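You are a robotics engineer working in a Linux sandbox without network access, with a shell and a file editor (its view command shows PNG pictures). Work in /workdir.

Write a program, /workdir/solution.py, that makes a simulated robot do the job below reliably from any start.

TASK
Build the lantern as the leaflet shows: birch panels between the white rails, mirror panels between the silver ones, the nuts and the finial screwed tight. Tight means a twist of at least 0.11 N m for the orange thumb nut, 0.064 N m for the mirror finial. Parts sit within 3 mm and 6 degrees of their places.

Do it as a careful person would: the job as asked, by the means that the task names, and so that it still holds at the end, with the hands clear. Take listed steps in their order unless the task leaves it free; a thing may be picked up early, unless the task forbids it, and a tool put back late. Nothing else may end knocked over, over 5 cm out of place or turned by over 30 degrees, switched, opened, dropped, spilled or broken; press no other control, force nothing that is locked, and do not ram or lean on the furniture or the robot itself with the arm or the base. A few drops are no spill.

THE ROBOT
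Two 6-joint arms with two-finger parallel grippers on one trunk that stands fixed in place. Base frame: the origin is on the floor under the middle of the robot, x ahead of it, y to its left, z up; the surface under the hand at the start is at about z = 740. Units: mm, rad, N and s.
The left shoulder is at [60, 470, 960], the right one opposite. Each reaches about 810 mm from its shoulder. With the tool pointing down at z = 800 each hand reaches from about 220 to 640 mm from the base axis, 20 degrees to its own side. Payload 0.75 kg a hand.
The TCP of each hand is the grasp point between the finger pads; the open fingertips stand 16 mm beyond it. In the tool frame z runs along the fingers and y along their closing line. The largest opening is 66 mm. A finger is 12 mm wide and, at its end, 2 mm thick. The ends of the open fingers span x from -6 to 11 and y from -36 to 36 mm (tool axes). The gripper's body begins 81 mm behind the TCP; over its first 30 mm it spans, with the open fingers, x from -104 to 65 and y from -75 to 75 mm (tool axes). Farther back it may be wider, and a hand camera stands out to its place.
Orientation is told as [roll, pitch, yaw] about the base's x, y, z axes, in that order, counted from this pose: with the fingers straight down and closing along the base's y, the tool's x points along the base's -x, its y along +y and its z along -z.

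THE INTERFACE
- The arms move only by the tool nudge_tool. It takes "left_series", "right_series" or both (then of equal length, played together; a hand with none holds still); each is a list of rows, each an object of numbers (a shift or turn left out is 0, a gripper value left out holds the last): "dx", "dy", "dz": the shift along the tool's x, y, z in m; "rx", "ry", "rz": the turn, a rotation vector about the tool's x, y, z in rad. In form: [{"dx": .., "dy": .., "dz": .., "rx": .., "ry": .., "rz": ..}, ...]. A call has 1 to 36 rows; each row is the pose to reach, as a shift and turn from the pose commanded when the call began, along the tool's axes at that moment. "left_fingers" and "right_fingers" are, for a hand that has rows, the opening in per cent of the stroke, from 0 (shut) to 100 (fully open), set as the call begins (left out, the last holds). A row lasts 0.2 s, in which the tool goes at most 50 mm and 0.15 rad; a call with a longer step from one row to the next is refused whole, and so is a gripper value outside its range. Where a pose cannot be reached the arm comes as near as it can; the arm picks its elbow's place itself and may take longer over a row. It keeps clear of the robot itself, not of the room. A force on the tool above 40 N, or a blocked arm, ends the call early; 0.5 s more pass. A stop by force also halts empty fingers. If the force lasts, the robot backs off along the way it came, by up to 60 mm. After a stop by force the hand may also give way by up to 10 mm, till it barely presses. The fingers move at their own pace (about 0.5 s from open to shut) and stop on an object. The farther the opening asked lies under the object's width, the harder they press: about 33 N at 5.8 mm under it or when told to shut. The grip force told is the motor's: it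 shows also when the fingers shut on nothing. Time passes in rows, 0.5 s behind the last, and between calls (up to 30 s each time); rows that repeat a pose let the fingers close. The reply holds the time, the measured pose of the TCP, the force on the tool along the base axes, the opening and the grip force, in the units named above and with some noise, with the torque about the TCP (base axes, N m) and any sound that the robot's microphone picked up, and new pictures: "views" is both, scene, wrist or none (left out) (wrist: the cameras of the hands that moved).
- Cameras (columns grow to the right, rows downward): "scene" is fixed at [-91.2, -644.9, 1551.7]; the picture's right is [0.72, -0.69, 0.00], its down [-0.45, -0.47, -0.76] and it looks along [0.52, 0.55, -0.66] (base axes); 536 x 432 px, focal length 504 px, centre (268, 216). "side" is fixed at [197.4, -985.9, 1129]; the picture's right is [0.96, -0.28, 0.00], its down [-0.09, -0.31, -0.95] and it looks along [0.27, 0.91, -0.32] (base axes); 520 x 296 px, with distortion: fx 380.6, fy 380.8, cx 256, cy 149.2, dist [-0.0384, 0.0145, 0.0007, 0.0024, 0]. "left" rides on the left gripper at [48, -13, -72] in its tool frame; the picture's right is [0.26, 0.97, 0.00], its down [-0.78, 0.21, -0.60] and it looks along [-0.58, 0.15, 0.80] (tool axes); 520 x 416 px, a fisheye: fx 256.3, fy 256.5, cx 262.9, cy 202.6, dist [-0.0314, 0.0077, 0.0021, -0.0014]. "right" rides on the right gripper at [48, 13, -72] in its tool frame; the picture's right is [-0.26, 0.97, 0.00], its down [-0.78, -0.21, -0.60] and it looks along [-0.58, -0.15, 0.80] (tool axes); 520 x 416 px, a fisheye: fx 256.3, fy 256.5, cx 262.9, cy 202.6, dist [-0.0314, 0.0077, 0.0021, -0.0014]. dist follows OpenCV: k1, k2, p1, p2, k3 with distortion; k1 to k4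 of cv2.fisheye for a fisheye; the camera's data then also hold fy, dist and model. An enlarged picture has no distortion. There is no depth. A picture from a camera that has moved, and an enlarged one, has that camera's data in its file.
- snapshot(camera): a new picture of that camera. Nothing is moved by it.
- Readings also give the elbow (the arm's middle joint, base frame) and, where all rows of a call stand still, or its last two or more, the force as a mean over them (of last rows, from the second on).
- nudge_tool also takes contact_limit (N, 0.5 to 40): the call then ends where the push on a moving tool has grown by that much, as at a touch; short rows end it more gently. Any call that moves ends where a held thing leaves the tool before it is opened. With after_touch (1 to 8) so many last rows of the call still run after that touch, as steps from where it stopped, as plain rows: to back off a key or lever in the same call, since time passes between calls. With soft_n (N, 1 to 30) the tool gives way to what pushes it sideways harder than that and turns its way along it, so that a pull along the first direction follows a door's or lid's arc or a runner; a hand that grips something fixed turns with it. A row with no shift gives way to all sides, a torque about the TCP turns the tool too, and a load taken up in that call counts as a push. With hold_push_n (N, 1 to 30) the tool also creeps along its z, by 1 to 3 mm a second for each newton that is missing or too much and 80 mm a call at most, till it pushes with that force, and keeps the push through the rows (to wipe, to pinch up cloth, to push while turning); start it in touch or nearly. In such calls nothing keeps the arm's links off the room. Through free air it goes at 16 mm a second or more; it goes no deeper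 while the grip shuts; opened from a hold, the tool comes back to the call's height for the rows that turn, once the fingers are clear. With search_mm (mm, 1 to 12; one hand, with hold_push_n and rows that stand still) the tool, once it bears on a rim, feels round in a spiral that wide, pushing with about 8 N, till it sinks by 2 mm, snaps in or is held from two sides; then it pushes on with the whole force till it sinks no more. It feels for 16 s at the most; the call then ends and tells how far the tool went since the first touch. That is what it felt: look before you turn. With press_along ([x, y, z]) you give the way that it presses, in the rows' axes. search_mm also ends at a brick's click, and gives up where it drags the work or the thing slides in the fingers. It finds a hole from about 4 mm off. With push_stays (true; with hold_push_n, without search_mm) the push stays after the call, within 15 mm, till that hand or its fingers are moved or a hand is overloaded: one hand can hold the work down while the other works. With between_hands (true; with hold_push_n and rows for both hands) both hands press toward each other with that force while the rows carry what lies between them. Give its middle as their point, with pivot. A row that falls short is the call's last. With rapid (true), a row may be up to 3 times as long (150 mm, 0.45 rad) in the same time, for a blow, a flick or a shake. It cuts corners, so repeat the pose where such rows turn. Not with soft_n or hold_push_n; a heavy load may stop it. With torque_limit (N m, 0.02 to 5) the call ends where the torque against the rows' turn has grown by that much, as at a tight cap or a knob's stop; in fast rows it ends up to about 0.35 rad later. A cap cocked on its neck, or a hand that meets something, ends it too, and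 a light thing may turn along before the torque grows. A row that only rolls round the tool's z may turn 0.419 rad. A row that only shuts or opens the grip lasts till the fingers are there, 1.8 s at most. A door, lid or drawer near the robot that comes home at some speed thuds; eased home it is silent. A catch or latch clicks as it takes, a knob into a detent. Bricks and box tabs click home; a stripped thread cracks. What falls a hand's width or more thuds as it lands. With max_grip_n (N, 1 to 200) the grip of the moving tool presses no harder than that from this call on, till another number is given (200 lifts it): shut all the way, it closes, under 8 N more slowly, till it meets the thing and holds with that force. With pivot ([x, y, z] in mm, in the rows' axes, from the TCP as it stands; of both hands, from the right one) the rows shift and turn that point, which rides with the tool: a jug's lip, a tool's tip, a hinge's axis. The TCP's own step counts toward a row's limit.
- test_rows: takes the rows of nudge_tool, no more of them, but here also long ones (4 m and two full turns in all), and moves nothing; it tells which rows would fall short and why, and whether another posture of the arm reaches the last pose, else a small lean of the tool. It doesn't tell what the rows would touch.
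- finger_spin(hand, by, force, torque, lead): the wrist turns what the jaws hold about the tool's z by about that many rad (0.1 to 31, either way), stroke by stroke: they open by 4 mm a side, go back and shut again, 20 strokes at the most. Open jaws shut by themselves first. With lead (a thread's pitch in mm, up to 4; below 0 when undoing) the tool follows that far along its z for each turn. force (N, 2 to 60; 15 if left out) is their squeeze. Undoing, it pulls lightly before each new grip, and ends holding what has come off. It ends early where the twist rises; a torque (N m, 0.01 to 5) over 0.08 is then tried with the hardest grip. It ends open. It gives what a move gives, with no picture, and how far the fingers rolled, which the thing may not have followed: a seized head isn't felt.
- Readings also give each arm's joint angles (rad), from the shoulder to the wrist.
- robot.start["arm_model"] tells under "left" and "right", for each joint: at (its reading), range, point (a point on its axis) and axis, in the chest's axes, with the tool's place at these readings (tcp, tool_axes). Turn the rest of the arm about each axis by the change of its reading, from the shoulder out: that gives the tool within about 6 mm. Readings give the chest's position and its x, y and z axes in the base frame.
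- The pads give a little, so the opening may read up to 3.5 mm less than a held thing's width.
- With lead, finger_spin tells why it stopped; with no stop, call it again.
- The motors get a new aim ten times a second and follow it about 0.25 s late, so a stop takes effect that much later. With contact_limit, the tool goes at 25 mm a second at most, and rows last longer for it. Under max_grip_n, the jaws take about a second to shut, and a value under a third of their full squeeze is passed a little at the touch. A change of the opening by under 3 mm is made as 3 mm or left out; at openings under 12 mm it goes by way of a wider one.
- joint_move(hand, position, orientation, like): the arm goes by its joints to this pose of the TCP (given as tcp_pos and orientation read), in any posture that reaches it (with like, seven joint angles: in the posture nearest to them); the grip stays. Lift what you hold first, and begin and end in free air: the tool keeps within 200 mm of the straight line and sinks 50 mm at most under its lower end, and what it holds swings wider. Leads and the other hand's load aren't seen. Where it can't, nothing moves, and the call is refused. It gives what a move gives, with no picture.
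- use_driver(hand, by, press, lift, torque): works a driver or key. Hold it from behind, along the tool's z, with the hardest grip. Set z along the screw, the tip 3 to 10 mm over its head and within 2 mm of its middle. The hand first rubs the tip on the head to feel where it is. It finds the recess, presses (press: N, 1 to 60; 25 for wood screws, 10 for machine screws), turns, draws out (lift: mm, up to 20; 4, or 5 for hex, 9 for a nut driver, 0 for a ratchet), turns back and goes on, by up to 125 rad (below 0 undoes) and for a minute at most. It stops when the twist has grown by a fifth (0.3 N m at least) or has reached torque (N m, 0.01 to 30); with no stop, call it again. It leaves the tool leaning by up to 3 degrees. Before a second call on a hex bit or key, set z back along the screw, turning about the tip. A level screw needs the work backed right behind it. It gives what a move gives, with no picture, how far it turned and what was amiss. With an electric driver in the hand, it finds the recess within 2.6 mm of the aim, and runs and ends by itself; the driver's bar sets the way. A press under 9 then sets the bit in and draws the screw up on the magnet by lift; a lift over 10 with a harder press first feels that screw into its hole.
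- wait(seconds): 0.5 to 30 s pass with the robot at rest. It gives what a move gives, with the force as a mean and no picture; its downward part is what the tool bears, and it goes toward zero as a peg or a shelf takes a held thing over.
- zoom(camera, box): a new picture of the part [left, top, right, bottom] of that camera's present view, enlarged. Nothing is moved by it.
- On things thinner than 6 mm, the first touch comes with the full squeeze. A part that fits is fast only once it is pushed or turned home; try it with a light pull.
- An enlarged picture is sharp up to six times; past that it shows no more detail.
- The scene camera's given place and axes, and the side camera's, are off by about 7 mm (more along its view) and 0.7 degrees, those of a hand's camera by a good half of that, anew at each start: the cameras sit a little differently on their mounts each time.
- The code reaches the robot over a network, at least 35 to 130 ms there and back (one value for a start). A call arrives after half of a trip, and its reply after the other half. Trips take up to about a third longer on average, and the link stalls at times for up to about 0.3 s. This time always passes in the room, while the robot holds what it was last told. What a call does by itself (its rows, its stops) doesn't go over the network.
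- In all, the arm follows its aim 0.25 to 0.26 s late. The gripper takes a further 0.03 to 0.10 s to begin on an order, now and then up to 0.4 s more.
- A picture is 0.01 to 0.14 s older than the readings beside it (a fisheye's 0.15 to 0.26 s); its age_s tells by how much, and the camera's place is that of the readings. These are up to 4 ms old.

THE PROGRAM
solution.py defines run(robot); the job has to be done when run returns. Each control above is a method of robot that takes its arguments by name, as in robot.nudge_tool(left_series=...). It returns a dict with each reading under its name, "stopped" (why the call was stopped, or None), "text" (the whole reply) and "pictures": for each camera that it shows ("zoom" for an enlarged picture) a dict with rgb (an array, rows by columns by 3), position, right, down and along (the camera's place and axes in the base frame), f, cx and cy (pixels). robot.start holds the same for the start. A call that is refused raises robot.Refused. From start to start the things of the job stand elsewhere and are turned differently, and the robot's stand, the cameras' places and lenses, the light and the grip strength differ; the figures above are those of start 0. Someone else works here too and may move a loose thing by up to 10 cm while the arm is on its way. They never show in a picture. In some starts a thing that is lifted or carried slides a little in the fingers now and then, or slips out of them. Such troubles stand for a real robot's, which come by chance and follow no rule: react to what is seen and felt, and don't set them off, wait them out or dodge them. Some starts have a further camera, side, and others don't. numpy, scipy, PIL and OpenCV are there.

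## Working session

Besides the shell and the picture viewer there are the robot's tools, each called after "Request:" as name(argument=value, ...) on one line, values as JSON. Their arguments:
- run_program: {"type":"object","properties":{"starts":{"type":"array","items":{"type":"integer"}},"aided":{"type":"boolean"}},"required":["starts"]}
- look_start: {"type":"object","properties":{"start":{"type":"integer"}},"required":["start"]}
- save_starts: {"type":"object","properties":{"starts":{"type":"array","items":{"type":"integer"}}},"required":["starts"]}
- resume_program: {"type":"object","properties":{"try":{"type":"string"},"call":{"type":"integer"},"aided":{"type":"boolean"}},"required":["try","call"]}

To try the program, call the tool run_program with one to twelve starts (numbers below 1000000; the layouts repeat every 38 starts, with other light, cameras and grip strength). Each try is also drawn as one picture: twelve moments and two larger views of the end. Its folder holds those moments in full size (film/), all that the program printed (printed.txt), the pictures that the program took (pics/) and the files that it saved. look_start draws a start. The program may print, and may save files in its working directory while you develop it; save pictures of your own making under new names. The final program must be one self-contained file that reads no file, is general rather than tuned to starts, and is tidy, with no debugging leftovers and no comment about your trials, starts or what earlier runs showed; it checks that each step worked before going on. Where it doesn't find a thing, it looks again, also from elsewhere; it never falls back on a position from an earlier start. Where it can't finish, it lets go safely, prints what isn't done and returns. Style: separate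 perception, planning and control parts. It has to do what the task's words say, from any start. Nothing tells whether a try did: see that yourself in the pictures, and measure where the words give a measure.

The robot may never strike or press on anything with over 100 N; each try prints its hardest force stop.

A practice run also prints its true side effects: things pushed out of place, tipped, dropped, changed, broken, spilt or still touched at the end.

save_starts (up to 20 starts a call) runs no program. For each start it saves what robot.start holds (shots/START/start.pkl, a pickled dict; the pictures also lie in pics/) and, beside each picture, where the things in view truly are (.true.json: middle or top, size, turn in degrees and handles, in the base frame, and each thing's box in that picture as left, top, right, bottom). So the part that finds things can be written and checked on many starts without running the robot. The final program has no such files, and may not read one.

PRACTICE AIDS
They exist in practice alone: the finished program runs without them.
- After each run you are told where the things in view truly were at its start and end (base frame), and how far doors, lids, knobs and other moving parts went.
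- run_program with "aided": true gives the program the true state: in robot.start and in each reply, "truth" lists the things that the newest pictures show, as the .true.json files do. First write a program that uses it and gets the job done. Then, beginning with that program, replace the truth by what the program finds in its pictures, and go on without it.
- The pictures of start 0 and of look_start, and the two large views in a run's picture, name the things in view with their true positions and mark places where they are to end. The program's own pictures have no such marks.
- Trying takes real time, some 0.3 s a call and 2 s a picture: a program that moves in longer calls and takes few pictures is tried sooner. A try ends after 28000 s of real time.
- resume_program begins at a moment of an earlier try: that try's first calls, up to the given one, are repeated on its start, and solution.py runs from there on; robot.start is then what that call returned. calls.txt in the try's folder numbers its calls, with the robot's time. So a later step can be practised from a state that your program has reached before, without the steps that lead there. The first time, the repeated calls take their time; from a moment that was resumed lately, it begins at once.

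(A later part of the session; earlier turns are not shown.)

```bash
cd /workdir; grep -v -E " (aim|travel|found|anchor|watch) " runs/016_start0/log.txt | cut -c1-190 | awk '/ (stroke|back) /{n++; if(n%6>1)next} {print}' | head -190
```

```text
   0    0.0 CHECKPOINT None cpu 1.05 wall 0.13
  63   94.8 missing {}
  63   94.8 CHECKPOINT post cpu 34.40 wall 267.45
  63   94.8 PLAN post right 0.70 30.00 True [ -0.   -65.13  15.8 ] 0.00
  65  126.5 seen post 0.74 113 [ 0.22  0.03  1.3   0.19  0.11 -5.24]
  72  134.0 gripped 14.50 [ 1.2  -0.3   0.21  0.11  0.57 -0.19] 33.40
  78  143.1 held post 0.92 124 [2.5  0.72 1.38] [ 0.54 -0.76  0.  ] [0.21 0.15 0.24]
  84  149.5 PECK post (0, 0) [-0.89 -0.2  -6.3 ] [ 0.07  1.43 -0.15]
  85  151.3 lower 91.79 [-0.08  0.98 76.63] [0.18 0.23 0.25] [2.0, 1.5, 2.6]
  86  153.1 lower 64.43 [ 0.68  0.45 49.02] [-0.05 -0.09  0.11] [1.5, 1.5, 2.3]
  87  154.8 lower 36.82 [ 0.97  0.66 21.41] [-0.01  0.13  0.21] [1.2, 0.9, 2.5]
  88  156.6 lower 12.80 [ 1.1   0.9  -0.38] [ 0.26 -0.06  0.1 ] [-1.0, -1.4, 5.8]
  94  161.0 placed post 0.69 202 [-0.17  0.11 -0.04  0.2   0.27 -0.  ] [0.19 0.16 0.19]
  94  161.0 CHECKPOINT post cpu 36.43 wall 408.29
  94  161.0 PLAN post left 0.37 20.00 True [56.4  32.56 15.8 ] 0.00
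  96  166.1 seen post 0.82 114 [-0.12 -0.31 -0.21 -0.25  0.07 -0.11]
 101  172.0 gripped 14.70 [ 0.03 -0.4  -0.88 -0.48  0.43  0.13] 33.20
 108  183.5 held post 0.64 157 [-0.97 -1.88 -1.56] [-0.61 -0.23 -0.  ] [0.21 0.17 0.26]
 113  189.4 PECK post (0, 0) [ 0.2  -0.14 -4.77] [ 0.16  1.13 -0.15]
 114  191.2 lower 93.32 [ 0.07 -0.54 76.86] [ 0.11 -0.15  0.22] [2.6, -3.0, 1.4]
 115  192.9 lower 64.66 [ 0.26 -0.6  49.88] [0.19 0.03 0.03] [1.5, -1.1, 3.1]
 116  194.7 lower 37.68 [ 0.46 -0.86 23.33] [0.15 0.05 0.04] [1.9, -1.1, 3.0]
 117  196.4 lower 12.80 [ 0.51 -1.28 -0.68] [0.09 0.02 0.06] [1.0, 0.7, 7.8]
 123  201.1 placed post 0.78 195 [-0.11  0.69 -0.53 -0.27 -0.14  0.  ] [0.18 0.2  0.2 ]
 123  201.1 CHECKPOINT post cpu 38.82 wall 518.17
 123  201.1 PLAN post left 0.89 30.00 True [-56.4   32.56  15.8 ] 0.00
 126  209.1 seen post 0.74 114 [-0.59 -1.24 -0.2   0.1  -0.02 -2.43]
 131  215.0 gripped 14.70 [ 0.71 -0.56 -1.08 -0.09 -0.75 -0.17] 33.00
 139  231.8 held post 0.76 160 [ 1.25 -0.27 -1.71] [ 0.37  2.58 -0.  ] [0.32 0.19 0.24]
 146  239.7 PECK post (0, 0) [-0.92 -0.83  1.52] [ 0.08  0.88 -0.09]
 149  241.3 held post 0.81 161 [-0.05  0.66 -0.04] [-0.22  0.46 -0.02] [0.27 0.19 0.21]
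 153  246.0 PECK post (0, 0) [ 0.16 -1.85  1.65] [-0.11  0.83  0.09]
 156  247.6 held post 0.80 161 [ 0.    0.12 -0.  ] [-0.03  0.09 -0.  ] [0.28 0.21 0.21]
 165  256.1 PECK post (1, 0) [-0.29 -2.9   1.83] [0.12 0.76 0.24]
 168  257.6 held post 0.75 161 [-0.12 -0.21 -0.06] [-0.02 -0.01  0.  ] [0.31 0.2  0.21]
 170  260.8 PECK post (-1, 0) [ 1.07  0.85 -3.69] [ 0.21  1.06 -0.16]
 171  262.5 lower 94.40 [ 0.21 -0.29 79.29] [-0.18  0.18  0.31] [0.9, -1.2, 2.3]
 172  264.3 lower 67.09 [ 0.1  -0.47 51.23] [ 0.09  0.03 -0.23] [0.6, -1.8, 3.7]
 173  266.0 lower 39.03 [-0.   -0.83 23.52] [ 0.13  0.02 -0.35] [0.3, -0.7, 3.1]
 174  267.8 lower 12.80 [-0.71 -1.53  0.5 ] [-0.13 -0.26  0.1 ] [0.7, 0.9, 7.2]
 180  272.4 placed post 0.67 207 [ 1.1  -0.63 -0.03 -0.26 -0.15  0.  ] [0.21 0.15 0.15]
 180  272.4 CHECKPOINT frame cpu 44.66 wall 723.21
 180  272.4 PLAN frame right 0.45 10.00 True [  0.    0.  110.6] 0.00
 182  276.4 seen frame 0.84 221 [-0.49 -1.   -1.2   0.37  0.18 -0.02]
 188  283.3 gripped 33.80 [ 0.81 -1.2  -0.41 -0.42 -0.1  -0.35] 32.90
 195  299.5 held frame 0.69 385 [ 1.97 -0.2  -2.47] [-0.08 -0.57  0.01] [0.14 0.12 0.14]
 201  306.4 PECK frame (0, 0) [-0.69  0.53 -6.09] [-1.   -0.13  0.32]
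 202  307.8 lower 107.60 [ 0.33 -0.34 -0.29] [-0.09 -0.12  0.01] [10.0, 9.4, 1.0]
 208  312.4 placed frame 0.70 448 [ 0.67  0.33  0.05  0.1  -0.11  0.2 ] [0.11 0.11 0.16]
 208  312.4 CHECKPOINT nut cpu 51.37 wall 839.06
 208  312.4 PLAN nut right 2.57 20.00 True [ -0.   -65.13 119.1 ] 120.00
 210  319.2 seen nut 0.85 68 [-0.53 -0.68 -0.26 -0.09 -0.02 -0.82]
 217  326.7 gripped 19.80 [ 0.51 -0.2  -0.01  0.36 -0.85 -0.02] 33.60
 225  343.7 held nut 0.69 67 [0.54 0.57 0.47] [-0.33  0.33  0.  ] [0.25 0.23 0.16]
 235  353.0 PECK nut (0, 0) [-0.07 -0.73  0.33] [-0.61  0.63 -0.04]
 237  356.5 PULL 0.25
 238  358.9 stroke 120 2010 19.30 0.09 [-0.03 -0.47  2.19]
 243  375.1 back [-0.59  0.37  0.43]
 244  378.4 stroke 120 1650 19.30 0.08 [-0.68 -1.71  0.94]
 249  395.0 back [-0.7   0.7   0.65]
 250  398.4 stroke 120 1290 19.30 0.08 [-0.27 -1.79  1.02]
 255  414.8 back [-0.6   0.53 -0.31]
 256  418.3 stroke 120 930 19.30 0.05 [-0.59 -1.71  0.35]
 261  434.5 back [-0.67  0.38  0.3 ]
 262  437.9 stroke 120 570 19.60 0.02 [-0.58 -1.63  0.89]
 267  454.2 back [-0.6   0.35 -0.2 ]
 268  457.6 stroke 120 210 19.60 0.09 [-0.33 -1.33  0.12]
 273  473.2 back [-0.8   0.28 -0.96]
 275  477.3 back [-0.59  0.31  0.23]
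 276  480.3 twist 0.22 0.11
 278  485.2 twist 0.31 0.11
 284  489.6 placed nut 0.75 96 [-0.14 -0.32 -0.08 -0.11 -0.05  0.  ] [0.27 0.23 0.2 ]
 284  489.6 CHECKPOINT roof cpu 54.76 wall 1619.33
 284  489.6 PLAN roof right 0.57 20.00 True [  0.03  -0.6  113.6 ] 0.00
 286  493.8 seen roof 0.91 142 [-1.27 -1.35 -0.   -0.08  0.08  0.04]
 291  500.0 gripped 22.30 [-0.57  1.27  0.09 -0.06  1.    0.03] 33.10
 298  516.0 held roof 0.88 166 [ 0.13 -0.12 -0.35] [ 0.41 -0.55 -0.1 ] [0.09 0.1  0.11]
 301  520.9 PECK roof (0, 0) [-0.41  0.19 -5.68] [-0.94  1.05 -0.05]
 302  521.9 lower 110.60 [0.79 0.01 0.13] [ 0.25  0.07 -0.1 ] [9.5, 10.8, 1.3]
 308  526.2 placed roof 0.85 255 [ 0.43  0.69 -0.23 -0.17  0.01 -0.2 ] [0.08 0.1  0.09]
 308  526.2 CHECKPOINT finial cpu 60.83 wall 1715.48
 308  526.2 PLAN finial right 2.32 20.00 True [  0.79  -0.63 153.4 ] 90.00
 310  532.6 seen finial 0.96 80 [-0.74 -2.24 -0.14 -0.06 -0.26 -1.87]
 315  538.5 gripped 23.70 [ 0.19  0.41  1.17  0.55 -0.35 -0.26] 32.80
 321  549.6 held finial 0.79 104 [-0.36  0.46 -0.07] [-0.02  0.45 -0.47] [0.26 0.14 0.12]
 328  556.9 PECK finial (0, 0) [-0.15  0.48 -0.26] [-0.1   0.33  0.32]
 330  560.4 PULL 0.46
 332  565.8 back [-0.57  1.04 -0.92]
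 333  570.3 stroke 45 1995 24.20 0.09 [ 0.42 -0.09  0.32]
 338  586.5 back [-0.33  1.61 -0.08]
 339  591.1 stroke 45 1815 24.20 0.03 [ 0.84 -0.12  0.44]
 344  607.0 back [-0.33  1.12 -0.3 ]
 345  611.6 stroke 45 1635 24.20 0.07 [ 0.48 -0.45 -0.28]
 350  627.4 back [-0.65  0.81 -0.42]
 351  631.9 stroke 45 1455 24.20 0.04 [ 0.64 -0.31  0.97]
 356  647.9 back [-0.69  0.49 -0.05]
 357  652.5 stroke 45 1275 24.20 0.03 [ 0.89 -0.25  1.01]
 362  668.5 back [-0.74  1.19  0.05]
 363  673.0 stroke 45 1095 24.20 0.01 [ 0.81 -0.64  0.62]
 368  689.0 back [-0.5   1.28 -0.25]
 369  693.4 stroke 45 915 24.20 0.04 [ 0.77 -0.45  1.18]
 374  709.2 back [-0.67  1.15 -0.14]
 375  713.6 stroke 45 735 24.40 0.02 [ 0.58 -0.29  0.08]
 380  729.5 back [-1.29  0.12 -0.23]
 381  733.9 stroke 45 555 24.20 0.03 [ 0.33 -0.17  0.75]
 386  749.8 back [-0.83  1.23 -0.04]
 387  754.3 stroke 45 375 24.20 0.01 [0.46 0.03 0.9 ]
 392  770.4 back [-0.97  1.15 -0.57]
 393  774.8 stroke 45 195 24.20 0.04 [ 0.26 -0.53 -0.19]
 398  790.8 back [-0.94  0.2  -0.26]
 399  795.7 stroke 45 15 24.20 -0.04 [0.26 0.17 0.88]
 402  806.3 TIGHT at -75
 405  807.6 placed finial 0.47 133 [ 0.1   3.45  2.05  1.08  0.29 -3.12] [0.22 0.19 0.12]
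 407  810.7 GRIP 8.00 33.80 8.30 0.02
 408  811.8   step 48 -46.95 33.80 7.10 np.float64(0.135)
 409  813.0   step 51 -50.23 33.80 7.70 np.float64(0.171)
 410  814.1   step 54 -53.37 33.80 6.70 np.float64(0.042)
 411  815.4   step 57 -56.81 33.60 7.00 np.float64(0.034)
 412  816.5   step 60 -59.96 33.10 6.10 np.float64(0.04)
 413  818.2   step 63 -62.97 32.40 8.10 np.float64(0.03)
 414  819.3   step 66 -65.89 32.00 6.30 np.float64(0.009)
 415  820.6   step 69 -69.20 31.10 8.40 np.float64(-0.031)
 416  822.3   step 72 -72.19 28.80 6.70 np.float64(-0.039)
 417  824.0   step 75 -75.19 27.60 8.60 np.float64(-0.043)
 418  825.1   step 78 -78.46 26.90 5.50 np.float64(-0.045)
 419  826.8   step 81 -81.33 25.80 7.40 np.float64(-0.053)
 420  827.9   step 84 -83.96 25.10 5.30 np.float64(0.018)
 421  829.6   step 87 -86.88 24.40 8.70 np.float64(0.024)
 423  832.0 back [-1.27 -0.12 -0.63]
 425  835.6 GRIP 5.00 24.40 6.50 0.02
 426  836.7   step 90 -89.79 24.40 6.10 np.float64(0.061)
 427  837.9   step 93 -92.57 24.20 6.30 np.float64(0.163)
 428  839.0   step 96 -94.53 24.40 7.00 np.float64(0.239)
 429  840.7   step 99 -97.94 25.10 6.70 np.float64(0.275)
 430  842.3   step 102 -100.88 26.00 7.30 np.float64(0.318)
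 431  844.0   step 105 -104.01 26.90 7.60 np.float64(0.175)
 432  845.6   step 108 -106.89 27.80 6.40 np.float64(0.329)
 433  847.3   step 111 -109.41 28.80 7.60 np.float64(0.268)
 434  848.9   step 114 -112.13 29.90 6.90 np.float64(0.4)
 435  850.6   step 117 -115.70 31.10 7.30 np.float64(0.315)
 436  851.7   step 120 -118.79 31.70 6.60 np.float64(0.32)
 437  853.4   step 123 -121.72 32.20 6.30 np.float64(0.344)
 438  855.0   step 126 -124.49 32.70 6.70 np.float64(0.332)
 439  856.7   step 129 -127.71 32.90 6.40 np.float64(0.343)
 441  859.6 back [1.04 1.13 0.86]
 443  862.7 GRIP 12.00 24.20 9.70 -0.05
 444  864.4   step 92 -91.71 24.20 9.90 np.float64(0.071)
 445  865.5   step 95 -93.88 24.20 9.70 np.float64(0.307)
 446  866.6   step 98 -96.42 24.60 11.50 np.float64(0.366)
 447  867.8   step 101 -98.78 24.80 12.30 np.float64(0.463)
 448  869.0   step 104 -101.24 25.50 14.70 np.float64(0.51)
 449  870.6   step 107 -104.37 26.50 14.10 np.float64(0.605)
 450  872.2   step 110 -107.07 27.60 13.60 np.float64(0.659)
 451  873.9   step 113 -109.86 28.50 14.00 np.float64(0.652)
 452  875.5   step 116 -113.41 29.90 14.00 np.float64(0.459)
 453  876.7   step 119 -116.73 30.60 14.30 np.float64(0.514)
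 454  878.4   step 122 -119.73 31.30 15.00 np.float64(0.504)
 455  880.0   step 125 -123.35 32.00 13.60 np.float64(0.463)
 456  881.7   step 128 -126.43 32.20 13.60 np.float64(0.449)
 457  882.8   step 131 -129.11 32.70 14.90 np.float64(0.425)
 461  888.0 GRIP 20.00 23.90 17.60 -0.03
 462  889.1   step 92 -91.34 23.90 17.50 np.float64(0.158)
 463  890.4   step 95 -93.35 23.90 17.60 np.float64(0.376)
 464  891.5   step 98 -95.27 24.20 18.10 np.float64(0.495)
 465  892.7   step 101 -98.04 24.60 19.70 np.float64(0.591)
 466  893.8   step 104 -100.15 25.10 21.80 np.float64(0.723)
 467  895.5   step 107 -102.87 25.80 21.30 np.float64(0.811)
 468  897.1   step 110 -105.68 26.90 20.90 np.float64(0.852)
 469  898.8   step 113 -108.48 27.80 21.70 np.float64(0.977)
 470  900.5   step 116 -112.62 29.20 21.90 np.float64(0.736)
 471  902.1   step 119 -115.86 29.90 22.30 np.float64(0.686)
 472  903.8   step 122 -118.89 30.60 21.20 np.float64(0.7)
 473  905.4   step 125 -122.41 31.30 20.20 np.float64(0.598)
 474  906.6   step 128 -125.33 31.70 22.00 np.float64(0.583)
 475  908.2   step 131 -128.88 32.20 20.90 np.float64(0.47)
 478  910.7 TROUBLE a pose is out of reach
 482  913.6 CHECKPOINT finial cpu 65.83 wall 3584.90
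 483  917.3 END cpu 66.07 wall 3590.50
```

View /workdir/runs/016_start0/film.png

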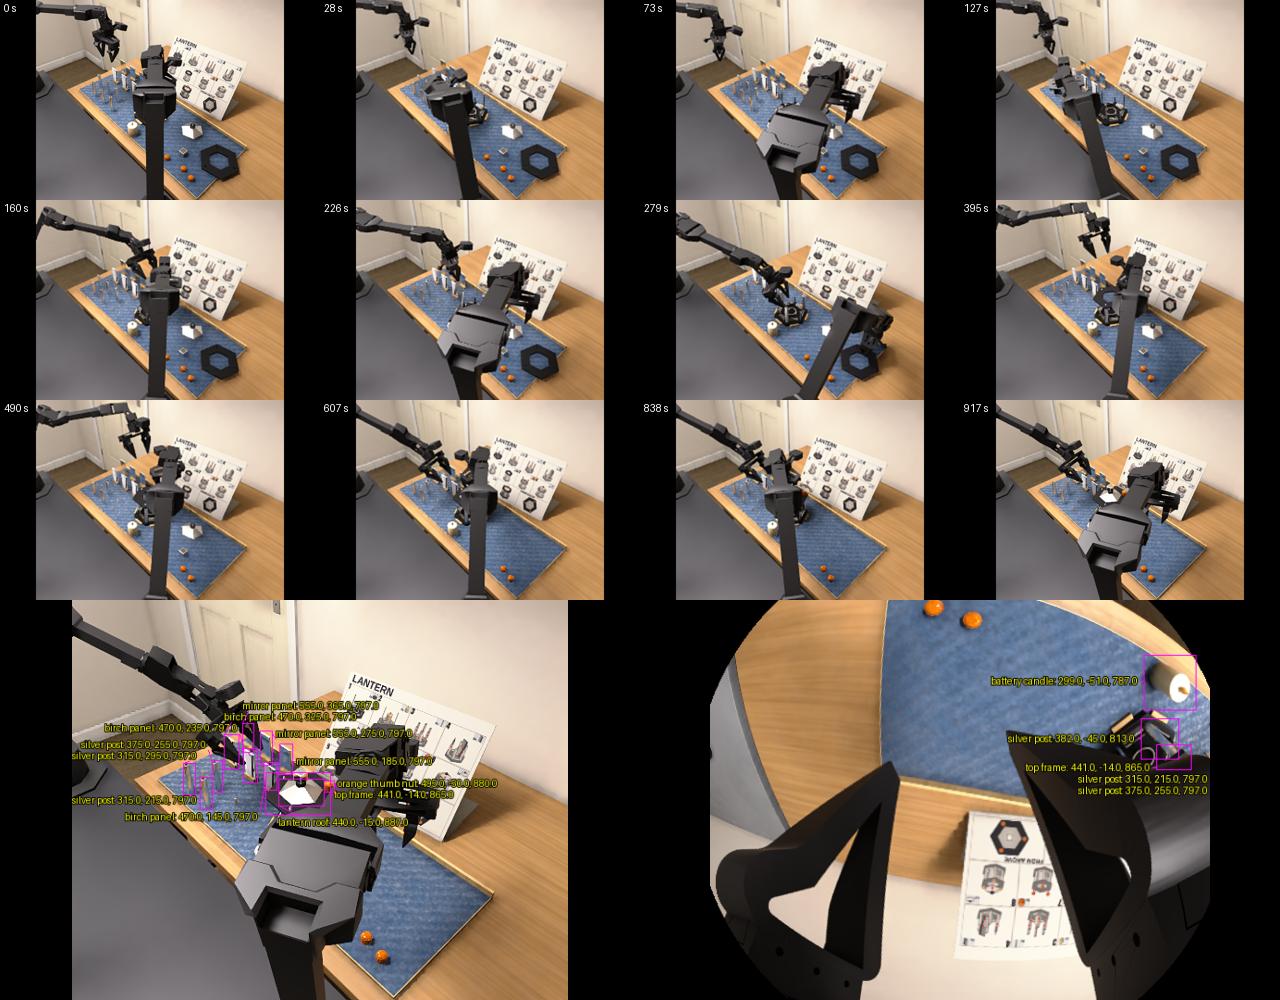

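```bash
cd /workdir && grep -v -E " (aim|travel|found|anchor|watch|lower|  step) " runs/016_start43/log.txt | cut -c1-170 | awk '/ (stroke|back) /{n++; if(n%24>1)next} {print}' | head -90; echo; grep -v -E " (aim|travel|found|anchor|watch|lower) " runs/016_start56/log.txt | cut -c1-170 | tail -32
```

```text
   0    0.0 CHECKPOINT None cpu 1.28 wall 0.21
  63   96.9 missing {}
  63   96.9 CHECKPOINT post cpu 35.22 wall 273.34
  63   96.9 PLAN post right 3.51 50.00 True [ -0.   -65.13  15.8 ] 0.00
  65  129.2 seen post 0.81 89 [ 0.95 -0.3  -0.42 -0.05  0.12  1.84]
  70  135.4 gripped 14.70 [-0.88 -0.15  0.28  0.19  0.4  -0.12] 24.40
  76  144.7 held post 0.79 139 [-0.16 -0.57 -0.39] [ 0.03 -1.18  0.  ] [0.19 0.15 0.2 ]
  82  152.0 PECK post (0, 0) [-0.15  0.38 -2.08] [-0.14  0.84  0.17]
  92  164.0 placed post 0.70 205 [-1.16 -0.52 -0.07 -0.12  0.3   0.01] [0.23 0.21 0.2 ]
  92  164.0 CHECKPOINT post cpu 37.18 wall 417.19
  92  164.0 PLAN post left 0.75 20.00 True [56.4  32.56 15.8 ] 0.00
  94  167.6 seen post 0.88 113 [ 1.14  0.1  -0.37 -0.16 -0.3   2.58]
 102  176.2 gripped 14.30 [-0.39  0.54  0.35  0.01  1.11  0.08] 23.70
 108  183.8 held post 0.85 150 [-0.4  -1.76 -0.13] [-0.43 -1.55  0.  ] [0.18 0.17 0.2 ]
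 116  192.5 PECK post (0, 0) [ 0.14  1.01 -6.19] [ 0.25  1.39 -0.6 ]
 126  205.3 placed post 0.74 203 [-0.24  0.33 -0.21  0.1  -0.11  0.  ] [0.2 0.2 0.2]
 126  205.3 CHECKPOINT post cpu 39.38 wall 533.50
 126  205.3 PLAN post left 0.85 30.00 True [-56.4   32.56  15.8 ] 0.00
 129  213.0 seen post 0.55 114 [ 0.3  -1.17 -0.36 -0.11 -0.03 -2.5 ]
 136  221.1 gripped 14.30 [ 0.13  0.2   0.53 -0.23 -0.61  0.17] 23.60
 144  238.7 held post 0.76 146 [ 0.33 -0.4   0.28] [0.   1.11 0.  ] [0.35 0.19 0.23]
 153  248.1 PECK post (0, 0) [ 0.62  1.08 -4.4 ] [ 0.23  0.86 -0.37]
 163  260.3 placed post 0.76 206 [ 0.88 -0.32 -0.38 -0.39 -0.5   0.  ] [0.22 0.14 0.16]
 163  260.3 CHECKPOINT frame cpu 42.21 wall 677.31
 163  260.3 PLAN frame right 1.59 40.00 True [  0.    0.  110.6] 0.00
 166  268.6 seen frame 0.96 193 [-0.53 -0.23 -1.68 -0.3   0.09 -0.1 ]
 174  277.7 gripped 33.90 [-0.41 -0.17 -0.71  0.53  0.28 -0.15] 23.70
 181  295.1 held frame 0.78 366 [ 1.28  0.48 -1.16] [0.27 0.39 0.01] [0.13 0.11 0.14]
 187  302.9 PECK frame (0, 0) [-0.42  0.6  -5.05] [-1.09 -0.69  0.44]
 194  309.0 placed frame 0.74 442 [-0.45  0.68 -0.45 -0.01 -0.09 -0.01] [0.12 0.1  0.17]
 194  309.0 CHECKPOINT roof cpu 49.14 wall 801.26
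 194  309.0 PLAN roof right 2.04 40.00 True [  0.85   0.01 113.6 ] 0.00
 196  313.6 seen roof 0.88 120 [-0.36 -0.69 -0.05  0.07 -0.06  0.12]
 201  319.9 gripped 22.40 [-0.2  -0.22 -0.44 -0.48  0.57  0.13] 23.70
 208  333.5 held roof 0.93 178 [ 0.67 -0.03 -1.05] [ 0.27 -0.92 -0.24] [0.09 0.14 0.1 ]
 217  343.1 PECK roof (0, 0) [-0.81 -0.19 -5.53] [-0.78  0.67 -0.11]
 224  348.9 placed roof 0.89 245 [ 0.98  0.32 -0.08 -0.11  0.11 -0.08] [0.08 0.11 0.08]
 224  348.9 CHECKPOINT finial cpu 52.15 wall 929.23
 224  348.9 PLAN finial right 4.28 20.00 False [-98.57  98.66   0.  ] 0.00
 226  358.6 seen finial 0.97 72 [-1.37  0.03 -0.06  0.09 -0.18 -1.79]
 231  364.9 gripped 23.80 [ 0.26 -0.18 -0.43  0.27 -0.43 -0.04] 23.90
 237  376.4 held finial 0.86 114 [ 1.51  0.41 -1.29] [-0.46 -0.59  1.44] [0.52 0.41 0.46]
 245  385.1 placed finial 0.88 160 [-0.07  0.9  -0.42  0.25 -0.56 -1.3 ] [0.47 0.44 0.47]
 245  385.1 CHECKPOINT finial cpu 56.77 wall 1028.80
 245  385.1 PLAN finial left 3.83 40.00 True [  1.5   -0.54 153.4 ] 90.00
 248  394.7 seen finial 0.90 80 [-2.48 -0.57 -0.39 -0.09 -0.02  0.01]
 253  401.0 gripped 23.80 [-0.17  0.43 -0.55 -0.2   0.81 -0.09] 24.10
 259  410.1 held finial 0.78 69 [ 1.49 -1.84 -1.68] [ 0.08 -0.95 -0.25] [0.32 0.27 0.15]
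 264  416.4 PECK finial (0, 0) [-0.14  0.36 -2.11] [-0.02  1.05  0.39]
 266  420.2 PULL 2.03
 267  422.8 stroke 90 2040 24.10 0.14 [-1.62  0.73  2.2 ]
 290  510.7 stroke 45 1365 24.10 0.08 [-1.75 -0.21  2.42]
 291  513.9 stroke 90 1320 24.10 0.18 [-2.92  0.66  2.26]
 314  601.2 stroke 45 645 24.10 0.03 [-1.04 -0.23  1.89]
 315  604.4 stroke 90 600 24.10 0.18 [-1.94  0.93  2.05]
 338  691.2 stroke 45 -75 24.10 0.12 [-1.08 -0.14  2.5 ]
 339  694.5 stroke 90 -120 31.50 0.28 [-2.17  1.01  2.17]
 339  694.5 TIGHT at -120
 342  697.3 placed finial 0.60 92 [ 0.76 -1.86  0.78  0.11 -0.51  0.47] [0.49 0.57 0.42]
 344  700.8 GRIP 8.00 31.50 6.80 -0.18
 362  724.7 GRIP 5.00 28.70 5.60 0.02
 380  749.7 GRIP 12.00 30.40 11.60 0.18
 388  760.3 TROUBLE a pose is out of reach
 391  762.9 TROUBLE a pose is out of reach
 395  766.0 CHECKPOINT finial cpu 62.43 wall 2990.17
 420  796.2 missing {}
 420  796.2 PLAN finial left 3.41 40.00 True [  1.5   -0.54 153.4 ] 90.00
 422  833.1 TEXT nudge_tool None left hand out of reach, approached as far as the arm can: row 17 (row 17: the arm would meet the robot's body; short by 13.0 mm and 0.0 r
 423  833.9 TEXT joint_move stopped (left hand): the arm was blocked (hand on the robot's body); the commanded pose is now the measured one stops so far: 1 | stopped (lef
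 424  833.9 seen finial 0.21 71 [ 0.24 -2.52  0.05  0.01 -0.    5.26]
 424  833.9 TROUBLE the finial isn't where it was
 425  835.0 TEXT nudge_tool None stops so far: 1
 426  837.2 TEXT nudge_tool None stops so far: 1
 427  838.0 TEXT nudge_tool None stops so far: 1
 428  838.8 TEXT nudge_tool None stops so far: 1
 429  842.7 TEXT nudge_tool None stops so far: 1
 430  843.7 TEXT joint_move None stops so far: 1
 431  846.1 TEXT nudge_tool None stops so far: 1
 433  848.3 TEXT nudge_tool None stops so far: 1
 435  850.2 TEXT nudge_tool None stops so far: 1
 437  852.3 TEXT nudge_tool None stops so far: 1
 438  852.3 still mirror panel 0.00 0
 438  852.3 still mirror panel 0.00 0
 438  852.3 still mirror panel 0.00 0
 438  852.3 missing {'finial': 1}
 438  852.3 CHECKPOINT finial cpu 151.16 wall 3255.38
 439  861.3 TEXT nudge_tool None stops so far: 1
 441  863.5 TEXT nudge_tool None stops so far: 1
 443  865.6 TEXT nudge_tool None stops so far: 1
 445  867.8 TEXT nudge_tool None stops so far: 1

  67  135.2 seen post 0.84 114 [ 0.45  1.06  1.    0.05  0.52 -6.08]
  72  141.5 gripped 14.50 [-0.32  0.32 -0.67 -0.49 -0.89  0.06] 22.30
  79  159.9 held post 0.76 155 [-0.55  1.16 -0.75] [-0.03  1.78 -0.  ] [0.19 0.26 0.22]
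  83  165.4 PECK post (0, 0) [-0.16  1.83 -6.43] [0.15 1.5  0.  ]
  91  174.5 placed post 0.76 216 [ 0.31 -0.53  0.29 -0.07  0.21  0.  ] [0.21 0.28 0.15]
  91  174.5 CHECKPOINT post cpu 39.50 wall 417.16
  91  174.5 PLAN post right 1.83 40.00 True [ -0.   -65.13  15.8 ] 0.00
  94  181.8 seen post 0.73 114 [-1.95 -0.68 -1.04 -0.3   0.15  0.64]
 103  191.7 gripped 14.30 [-2.52 -0.5  -0.93 -0.26  0.43 -0.82] 21.60
 109  200.9 held post 0.82 160 [ 2.32 -1.88 -2.69] [ 0.1  -2.29  0.  ] [0.19 0.14 0.18]
 113  206.5 PECK post (0, 0) [-1.6  -0.05 -5.47] [-0.36  0.89 -0.4 ]
 123  218.8 placed post 0.72 201 [ 0.23 -0.06 -0.01 -0.1   0.19  0.  ] [0.16 0.17 0.19]
 123  218.8 CHECKPOINT birch panel cpu 41.76 wall 541.99
 123  218.8 TROUBLE no way to bring the birch panel to its place
 127  237.3 CHECKPOINT birch panel cpu 55.98 wall 587.34
 127  237.3 TROUBLE no way to bring the birch panel to its place
 131  251.4 CHECKPOINT birch panel cpu 66.83 wall 620.19
 131  251.4 TROUBLE no way to bring the birch panel to its place
 135  264.5 CHECKPOINT birch panel cpu 76.66 wall 647.89
 135  264.5 TROUBLE no way to bring the birch panel to its place
 139  276.6 CHECKPOINT birch panel cpu 85.38 wall 674.90
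 139  276.6 TROUBLE no way to bring the birch panel to its place
 143  290.1 CHECKPOINT birch panel cpu 95.68 wall 705.91
 143  290.1 TROUBLE no way to bring the birch panel to its place
 147  302.8 CHECKPOINT birch panel cpu 105.08 wall 732.65
 147  302.8 TROUBLE no way to bring the birch panel to its place
 151  315.6 CHECKPOINT birch panel cpu 114.71 wall 763.78
 151  315.6 TROUBLE no way to bring the birch panel to its place
 155  327.6 CHECKPOINT birch panel cpu 123.48 wall 793.64
 155  327.6 TROUBLE no way to bring the birch panel to its place
 155  327.6 HOPELESS no way to bring the birch panel to its place
 157  341.4 END cpu 131.40 wall 826.68
```

```bash
cd /workdir && grep -v -E " (aim|travel|watch|anchor|lower) " runs/016_start77/log.txt | awk '$1>63' | cut -c1-170 | awk '!/ found /|| $(NF-1)>0' | head -150
```

```text
  65  127.2 seen candle 0.98 82 [ 0.31 -1.2   0.06 -0.16 -0.21 -4.94]
  70  133.2 gripped 42.30 [ 0.56 -0.9   0.24  0.28  0.41 -0.19] 33.00
  75  143.8 DROPPED candle [-171.36   15.31    0.  ]
  76  147.8 TROUBLE the candle slipped out of the fingers
  88  161.8 still post 0.00 0
  88  161.8 still post 0.00 0
  88  161.8 still mirror panel 0.00 0
  88  161.8 found candle 1.83 [-148.73   22.17    0.  ] 1.00 1 54.27
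  88  161.8 missing {}
  88  161.8 CHECKPOINT candle cpu 61.19 wall 425.38
  88  161.8 PLAN candle right 0.66 10.00 True [ 0.   0.  15.8] 0.00
  90  186.5 seen candle 0.98 85 [-0.13  0.36  0.2  -0.03 -0.04  6.03]
  97  194.9 gripped 42.60 [-1.13 -0.23  0.31 -0.01  0.91 -0.14] 32.90
 103  205.4 held candle 0.80 134 [-0.3   1.4   0.48] [ 0.32 -0.82  0.  ] [0.15 0.19 0.19]
 108  211.8 PECK candle (0, 0) [-1.46  1.   -5.4 ] [-0.65  0.9  -0.08]
 115  217.5 placed candle 0.90 129 [-0.14 -1.7   0.56 -1.17 -0.83  0.  ] [0.19 0.27 0.14]
 115  217.5 CHECKPOINT mirror panel cpu 63.52 wall 550.91
 115  217.5 PLAN mirror panel left 1.69 30.00 True [56.4  0.  15.8] 0.00
 117  221.0 seen mirror panel 0.91 103 [-1.51  0.99  0.11 -0.04 -0.22  1.42]
 123  227.8 gripped 3.80 [ 0.33  0.49  0.35 -0.08  0.42  0.18] 33.20
 128  239.0 DROPPED mirror panel [-171.25   16.51    0.  ]
 129  240.1 TROUBLE the mirror panel slipped out of the fingers
 142  255.1 still post 0.00 0
 142  255.1 still post 0.00 0
 142  255.1 still mirror panel 0.00 0
 142  255.1 found mirror panel 1.15 [-339.34   22.42    2.45] 0.00 1 28.33
 142  255.1 missing {}
 142  255.1 CHECKPOINT mirror panel cpu 79.63 wall 654.22
 142  255.1 PLAN mirror panel right 4.98 55.00 False [ -7.09 151.9    0.  ] 0.00
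 144  288.5 seen mirror panel 0.75 105 [ 3.98 -1.12  2.89  0.05 -0.38  4.49]
 149  294.5 gripped 0.00 [-0.67 -1.89 -1.09 -0.22  0.71  0.01] 25.60
 150  295.6 TROUBLE the fingers missed the mirror panel
 154  298.6 TEXT nudge_tool None right hand out of reach, approached as far as the arm can: row 1 (row 1: the arm would meet the robot's body; short by 6.0 mm and 0.0 rad
 163  308.8 still post 0.00 0
 163  308.8 still post 0.00 0
 163  308.8 still birch panel 0.00 0
 163  308.8 still mirror panel 0.00 0
 163  308.8 still mirror panel 0.00 0
 163  308.8 found mirror panel 1.08 [-344.27   20.53   -7.55] 0.00 1 29.32
 163  308.8 missing {}
 163  308.8 CHECKPOINT mirror panel cpu 115.35 wall 815.97
 163  308.8 PLAN mirror panel right 4.98 55.00 False [ -7.12 151.9    0.  ] 0.00
 165  342.6 seen mirror panel 0.73 105 [ 0.87 -1.37  1.7  -0.04 -0.27  4.57]
 170  348.6 gripped 0.00 [-0.8  -1.33 -1.35 -0.54  1.33  0.42] 24.40
 171  349.8 TROUBLE the fingers missed the mirror panel
 183  364.7 still post 0.00 0
 183  364.7 still post 0.00 0
 183  364.7 still post 0.00 0
 183  364.7 still birch panel 0.00 0
 183  364.7 still mirror panel 0.00 0
 183  364.7 still mirror panel 0.00 0
 183  364.7 found mirror panel 0.84 [-218.48   88.98    2.45] 0.00 1 84.36
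 183  364.7 found mirror panel 0.83 [-440.86 -100.07   -7.55] 0.00 1 5.12
 183  364.7 found mirror panel 0.80 [-258.3    68.11    2.45] 0.00 1 51.58
 183  364.7 found mirror panel 0.77 [-221.03   88.34    8.63] -0.01 1 83.92
 183  364.7 found mirror panel 0.72 [-345.38   17.3    22.57] -0.03 1 27.12
 183  364.7 found mirror panel 0.72 [-343.44   19.6    10.3 ] -0.01 1 27.93
 183  364.7 found mirror panel 0.64 [-263.17   65.01   15.94] 0.01 1 46.75
 183  364.7 missing {'mirror panel': 1}
 183  364.7 CHECKPOINT mirror panel cpu 144.59 wall 1006.74
 183  364.7 PLAN mirror panel left 1.70 30.00 True [56.4  0.  15.8] 0.00
 185  378.2 seen mirror panel 0.92 105 [ 0.44  3.64  0.33 -0.06 -0.16  1.37]
 192  385.1 gripped 3.80 [ 0.3  -0.14 -0.65  0.19  0.47  0.4 ] 33.40
 198  396.9 held mirror panel 0.87 114 [-0.48 -1.02 -0.37] [ 0.15  0.18 -0.12] [0.24 0.36 0.24]
 201  401.0 PECK mirror panel (0, 0) [ 0.24  0.4  -2.83] [ 0.83 -0.17  0.5 ]
 208  407.1 placed mirror panel 0.74 144 [ 0.27 -0.26  0.05 -0.52 -0.08  0.87] [0.23 0.29 0.21]
 208  407.1 CHECKPOINT mirror panel cpu 146.36 wall 1107.66
 208  407.1 PLAN mirror panel left 0.86 10.00 False [ -6.57 151.93   0.  ] 0.00
 210  412.0 seen mirror panel 0.82 104 [ 0.79 -3.43  0.22 -0.13  0.01  1.18]
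 221  422.2 gripped 3.80 [ 0.48 -0.28 -0.18  0.7  -0.01  0.77] 33.10
 227  434.1 held mirror panel 0.86 173 [0.46 1.12 1.32] [-0.46 -0.15  0.3 ] [0.43 0.47 0.52]
 235  442.6 placed mirror panel 0.76 242 [-0.16  0.89  0.    0.3   0.1  -0.08] [0.45 0.42 0.49]
 235  442.6 CHECKPOINT mirror panel cpu 149.14 wall 1195.18
 235  442.6 PLAN mirror panel right 0.38 10.00 True [-28.2  -48.84  15.8 ] 0.00
 238  450.0 seen mirror panel 0.90 121 [ 2.59 -1.25  0.38 -0.29  0.15 -0.4 ]
 244  456.3 gripped 3.80 [ 0.89 -0.49  1.92 -0.42 -0.2  -0.72] 32.70
 250  469.3 held mirror panel 0.87 171 [ 0.76 -0.78  2.32] [ 0.41  0.2  -1.23] [0.18 0.31 0.24]
 255  475.6 PECK mirror panel (0, 0) [ 0.21 -0.19 -7.91] [-1.53 -0.15 -0.34]
 262  481.4 placed mirror panel 0.84 195 [-0.14  0.93 -0.5   0.27  0.05 -0.1 ] [0.22 0.28 0.21]
 262  481.4 CHECKPOINT mirror panel cpu 151.25 wall 1308.62
 288  514.6 found mirror panel 1.27 [-194.04   -7.23    2.45] 0.00 1 38.54
 288  514.6 missing {}
 288  514.6 PLAN mirror panel right 3.93 55.00 False [ -6.26 151.94   0.  ] 0.00
 290  550.0 seen mirror panel 0.92 105 [-0.26 -1.28  0.93 -0.86 -0.1   3.34]
 292  551.7 TEXT nudge_tool None right hand out of reach, approached as far as the arm can: row 1 (row 1: the arm would meet the robot's body; short by 3.0 mm and 0.017 r
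 293  552.4 TEXT nudge_tool None right hand out of reach, approached as far as the arm can: row 1 (row 1: the arm would meet the robot's body; short by 26.0 mm and 0.105 
 294  553.2 TEXT nudge_tool None right hand out of reach, approached as far as the arm can: row 1 (row 1: the arm would meet the robot's body; short by 48.0 mm and 0.105 
 295  553.9 TEXT nudge_tool None right hand out of reach, approached as far as the arm can: row 1 (row 1: the arm would meet the robot's body; short by 26.0 mm and 0.052 
 296  554.7 TEXT nudge_tool None right hand out of reach, approached as far as the arm can: row 1 (row 1: the arm would meet the robot's body; short by 28.0 mm and 0.052 
 297  555.4 TEXT nudge_tool None right hand out of reach, approached as far as the arm can: row 1 (row 1: the arm would meet the robot's body; short by 29.0 mm and 0.052 
 298  556.2 TEXT nudge_tool None right hand out of reach, approached as far as the arm can: row 1 (row 1: the arm would meet the robot's body; short by 30.0 mm and 0.052 
 299  556.9 TEXT nudge_tool None right hand out of reach, approached as far as the arm can: row 1 (row 1: the arm would meet the robot's body; short by 33.0 mm and 0.052 
 300  557.7 TEXT nudge_tool None right hand out of reach, approached as far as the arm can: row 1 (row 1: the arm would meet the robot's body; short by 33.0 mm and 0.052 
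 301  558.8 TEXT nudge_tool None right hand out of reach, approached as far as the arm can: row 3 (row 3: the arm would meet the robot's body; short by 6.0 mm and 0.017 r
 302  560.0 gripped 0.00 [-30.3  126.37 -54.54  -9.84  -7.99  -5.75] 25.80
 303  561.1 TROUBLE the fingers missed the mirror panel
 306  563.4 TEXT nudge_tool None right hand out of reach, approached as far as the arm can: row 1 (row 1: the arm would meet the robot's body; short by 35.0 mm and 0.122 
 315  577.2 still post 0.00 0
 315  577.2 still post 0.00 0
 315  577.2 still post 0.00 0
 315  577.2 still post 0.00 0
 315  577.2 still post 0.00 0
 315  577.2 found mirror panel 1.07 [-159.14  120.95    2.45] 0.00 1 84.83
 315  577.2 missing {}
 315  577.2 CHECKPOINT mirror panel cpu 306.37 wall 1652.98
 315  577.2 PLAN mirror panel right 3.87 55.00 False [-140.8    34.66    0.  ] 0.00
 317  603.4 seen mirror panel 0.70 105 [-5.5   4.86  2.41  0.52  1.72  5.3 ]
 322  609.5 gripped 0.00 [ 2.07  0.6   0.51 -0.47  0.93 -0.23] 25.80
 323  610.6 TROUBLE the fingers missed the mirror panel
 335  624.4 found mirror panel 0.96 [-40.95 199.91   2.45] 0.00 1 35.56
 335  624.4 found mirror panel 0.93 [-347.2    29.28   11.13] 0.00 1 33.47
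 335  624.4 found mirror panel 0.91 [-37.   204.51  11.16] -0.03 1 36.02
 335  624.4 found mirror panel 0.90 [-42.35 203.01  14.9 ] 0.01 1 38.86
 335  624.4 found mirror panel 0.90 [-346.02   32.85   22.57] -0.00 1 35.94
 335  624.4 found mirror panel 0.84 [-96.47 164.3   -7.55] 0.00 1 61.65
 335  624.4 found mirror panel 0.76 [-48.31  76.31   7.19] 1.00 1 -2.19
 335  624.4 missing {'mirror panel': 1}
 335  624.4 CHECKPOINT mirror panel cpu 331.07 wall 1755.77
 361  669.9 found mirror panel 1.27 [-194.02   -7.86    2.45] 0.00 1 38.72
 361  669.9 missing {}
 361  669.9 PLAN mirror panel right 3.94 55.00 False [ -6.3  151.94   0.  ] 0.00
 363  705.3 seen mirror panel 0.94 105 [-0.03 -1.12  1.1  -0.85 -0.05  3.41]
 365  707.1 TEXT nudge_tool None right hand out of reach, approached as far as the arm can: row 2 (row 2: the arm would meet the robot's body; short by 9.0 mm and 0.052 r
 366  707.9 TEXT nudge_tool None right hand out of reach, approached as far as the arm can: row 1 (row 1: the arm would meet the robot's body; short by 26.0 mm and 0.087 
 367  708.6 TEXT nudge_tool None right hand out of reach, approached as far as the arm can: row 1 (row 1: the arm would meet the robot's body; short by 48.0 mm and 0.087 
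 368  709.4 TEXT nudge_tool None right hand out of reach, approached as far as the arm can: row 1 (row 1: the arm would meet the robot's body; short by 27.0 mm and 0.052 
 369  710.1 TEXT nudge_tool None right hand out of reach, approached as far as the arm can: row 1 (row 1: the arm would meet the robot's body; short by 27.0 mm and 0.052 
 370  710.9 TEXT nudge_tool None right hand out of reach, approached as far as the arm can: row 1 (row 1: the arm would meet the robot's body; short by 29.0 mm and 0.052 
 371  711.6 TEXT nudge_tool None right hand out of reach, approached as far as the arm can: row 1 (row 1: the arm would meet the robot's body; short by 31.0 mm and 0.052 
 372  712.4 TEXT nudge_tool None right hand out of reach, approached as far as the arm can: row 1 (row 1: the arm would meet the robot's body; short by 32.0 mm and 0.052 
 373  713.1 TEXT nudge_tool None right hand out of reach, approached as far as the arm can: row 1 (row 1: the arm would meet the robot's body; short by 35.0 mm and 0.052 
 374  714.3 TEXT nudge_tool None right hand out of reach, approached as far as the arm can: row 3 (row 3: the arm would meet the robot's body; short by 4.0 mm and 0.017 r
 375  715.2 gripped 0.00 [-25.46 129.82 -57.74 -10.75  -6.78  -7.32] 23.00
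 376  716.4 TROUBLE the fingers missed the mirror panel
 379  718.6 TEXT nudge_tool None right hand out of reach, approached as far as the arm can: row 1 (row 1: the arm would meet the robot's body; short by 41.0 mm and 0.14 r
 388  732.4 still post 0.00 0
 388  732.4 still post 0.00 0
 388  732.4 still post 0.00 0
 388  732.4 still post 0.00 0
 388  732.4 still post 0.00 0
 388  732.4 found mirror panel 1.07 [-152.68  124.72    2.45] 0.00 1 83.74
 388  732.4 missing {}
 388  732.4 CHECKPOINT mirror panel cpu 465.56 wall 2087.89
 388  732.4 PLAN mirror panel right 3.87 55.00 False [-140.8    34.63    0.  ] 0.00
 390  759.2 seen mirror panel 0.70 105 [-5.16  4.69  2.02  0.61  1.67  5.28]
 395  765.4 gripped 0.00 [ 0.66  2.84  3.7  -0.19  0.33  0.43] 22.20
 396  766.6 TROUBLE the fingers missed the mirror panel
 408  780.3 found mirror panel 1.06 [  4.56 -36.13  15.75] 1.00 1 -0.24
 408  780.3 missing {}
 408  780.3 CHECKPOINT mirror panel cpu 486.94 wall 2213.23
```

```bash
cd /workdir && cat tmp/v1.py; python3 tmp/v1.py runs/016_start77 seen 140 400; grep -h "robot's body" runs/016_start43/log.txt | head -2 | cut -c1-700; grep -E "step|GRIP" runs/016_start43/log.txt | cut -c1-80 | head -50
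```

```text
exec(open('/workdir/dev/lib.py').read())
run,tags,lo,hi=sys.argv[1],sys.argv[2].split(','),int(sys.argv[3]),int(sys.argv[4])
ims=[]
for e in kept('/workdir/runs/'+run):
    if e['tag'] in tags and lo<=e['call']<=hi:
        for v in e['views']:
            sc=400/v.rgb.shape[1]
            im=draw(v,e['kind'],e['guess'],sc,col=(0,255,255),gamma=.7); im=draw(v,e['kind'],e['pose'],sc,im=im)
            cv2.putText(im,'%d %s %s'%(e['call'],e['tag'],v.side),(3,12),0,.45,(255,255,0)); ims.append(im)
sheet(ims[:12],4)
 422  833.1 TEXT nudge_tool None left hand out of reach, approached as far as the arm can: row 17 (row 17: the arm would meet the robot's body; short by 13.0 mm and 0.0 rad)
 423  833.9 TEXT joint_move stopped (left hand): the arm was blocked (hand on the robot's body); the commanded pose is now the measured one stops so far: 1 | stopped (left hand): the arm was blocked (hand on the robot's body); the commanded pose is now the measured one
 344  700.8 GRIP 8.00 31.50 6.80 -0.18
 345  702.0   step 3 -2.16 32.20 7.70 np.float64(0.491)
 346  703.3   step 6 -4.92 32.50 10.10 np.float64(0.462)
 347  705.0   step 9 -8.26 33.20 8.20 np.float64(0.401)
 348  706.2   step 12 -11.22 33.60 8.60 np.float64(0.387)
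 349  707.4   step 15 -14.35 33.60 8.70 np.float64(0.41)
 350  708.6   step 18 -17.53 33.90 8.80 np.float64(0.407)
 351  709.8   step 21 -20.60 33.60 9.00 np.float64(0.336)
 352  711.0   step 24 -23.53 33.60 8.50 np.float64(0.286)
 353  712.2   step 27 -26.70 33.20 8.10 np.float64(0.288)
 354  713.4   step 30 -30.00 33.20 7.30 np.float64(0.208)
 355  714.6   step 33 -32.93 32.90 6.40 np.float64(0.226)
 356  716.3   step 36 -36.26 31.80 6.10 np.float64(0.173)
 357  718.0   step 39 -39.55 31.10 6.40 np.float64(0.038)
 358  719.7   step 42 -42.72 28.30 6.60 np.float64(-0.043)
 362  724.7 GRIP 5.00 28.70 5.60 0.02
 363  725.9   step 45 -45.51 27.60 3.90 np.float64(0.056)
 364  727.5   step 48 -48.31 26.60 4.50 np.float64(-0.025)
 365  729.3   step 51 -51.64 25.50 4.50 np.float64(-0.031)
 366  731.0   step 54 -54.10 24.80 3.80 np.float64(-0.002)
 367  732.2   step 57 -57.10 24.50 3.50 np.float64(-0.008)
 368  733.4   step 60 -60.13 24.50 3.50 np.float64(0.098)
 369  734.6   step 63 -63.00 24.50 4.00 np.float64(0.164)
 370  735.9   step 66 -65.88 24.80 4.20 np.float64(0.175)
 371  737.1   step 69 -68.45 25.20 5.20 np.float64(0.254)
 372  738.9   step 72 -71.64 26.20 5.00 np.float64(0.314)
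 373  740.0   step 75 -73.94 26.90 6.50 np.float64(0.391)
 374  741.5   step 78 -77.63 28.30 6.40 np.float64(0.105)
 375  743.2   step 81 -80.12 29.00 6.50 np.float64(0.434)
 376  744.9   step 84 -83.48 30.40 7.00 np.float64(0.353)
 380  749.7 GRIP 12.00 30.40 11.60 0.18
 381  750.9   step 87 -85.76 30.40 11.50 np.float64(0.574)
 382  752.0   step 90 -88.27 30.80 12.30 np.float64(0.53)
 383  753.7   step 93 -91.41 31.50 12.30 np.float64(0.639)
 384  754.9   step 96 -94.04 32.20 13.30 np.float64(0.701)
 385  756.6   step 99 -97.57 32.50 12.60 np.float64(0.677)
 386  757.9   step 102 -100.61 32.90 12.70 np.float64(0.617)
 387  759.1   step 105 -104.17 32.90 13.30 np.float64(0.572)
 388  760.3   step 108 -107.09 32.90 13.20 np.float64(0.523)
    if step():Traceback (most recent call last):
  File "/workdir/tmp/v1.py", line 4, in <module>
    for e in kept('/workdir/runs/'+run):
             ~~~~^^^^^^^^^^^^^^^^^^^^^^
  File "<string>", line 30, in kept
FileNotFoundError: [Errno 2] No such file or directory: '/workdir/runs/runs/016_start77/keep.pkl'
```

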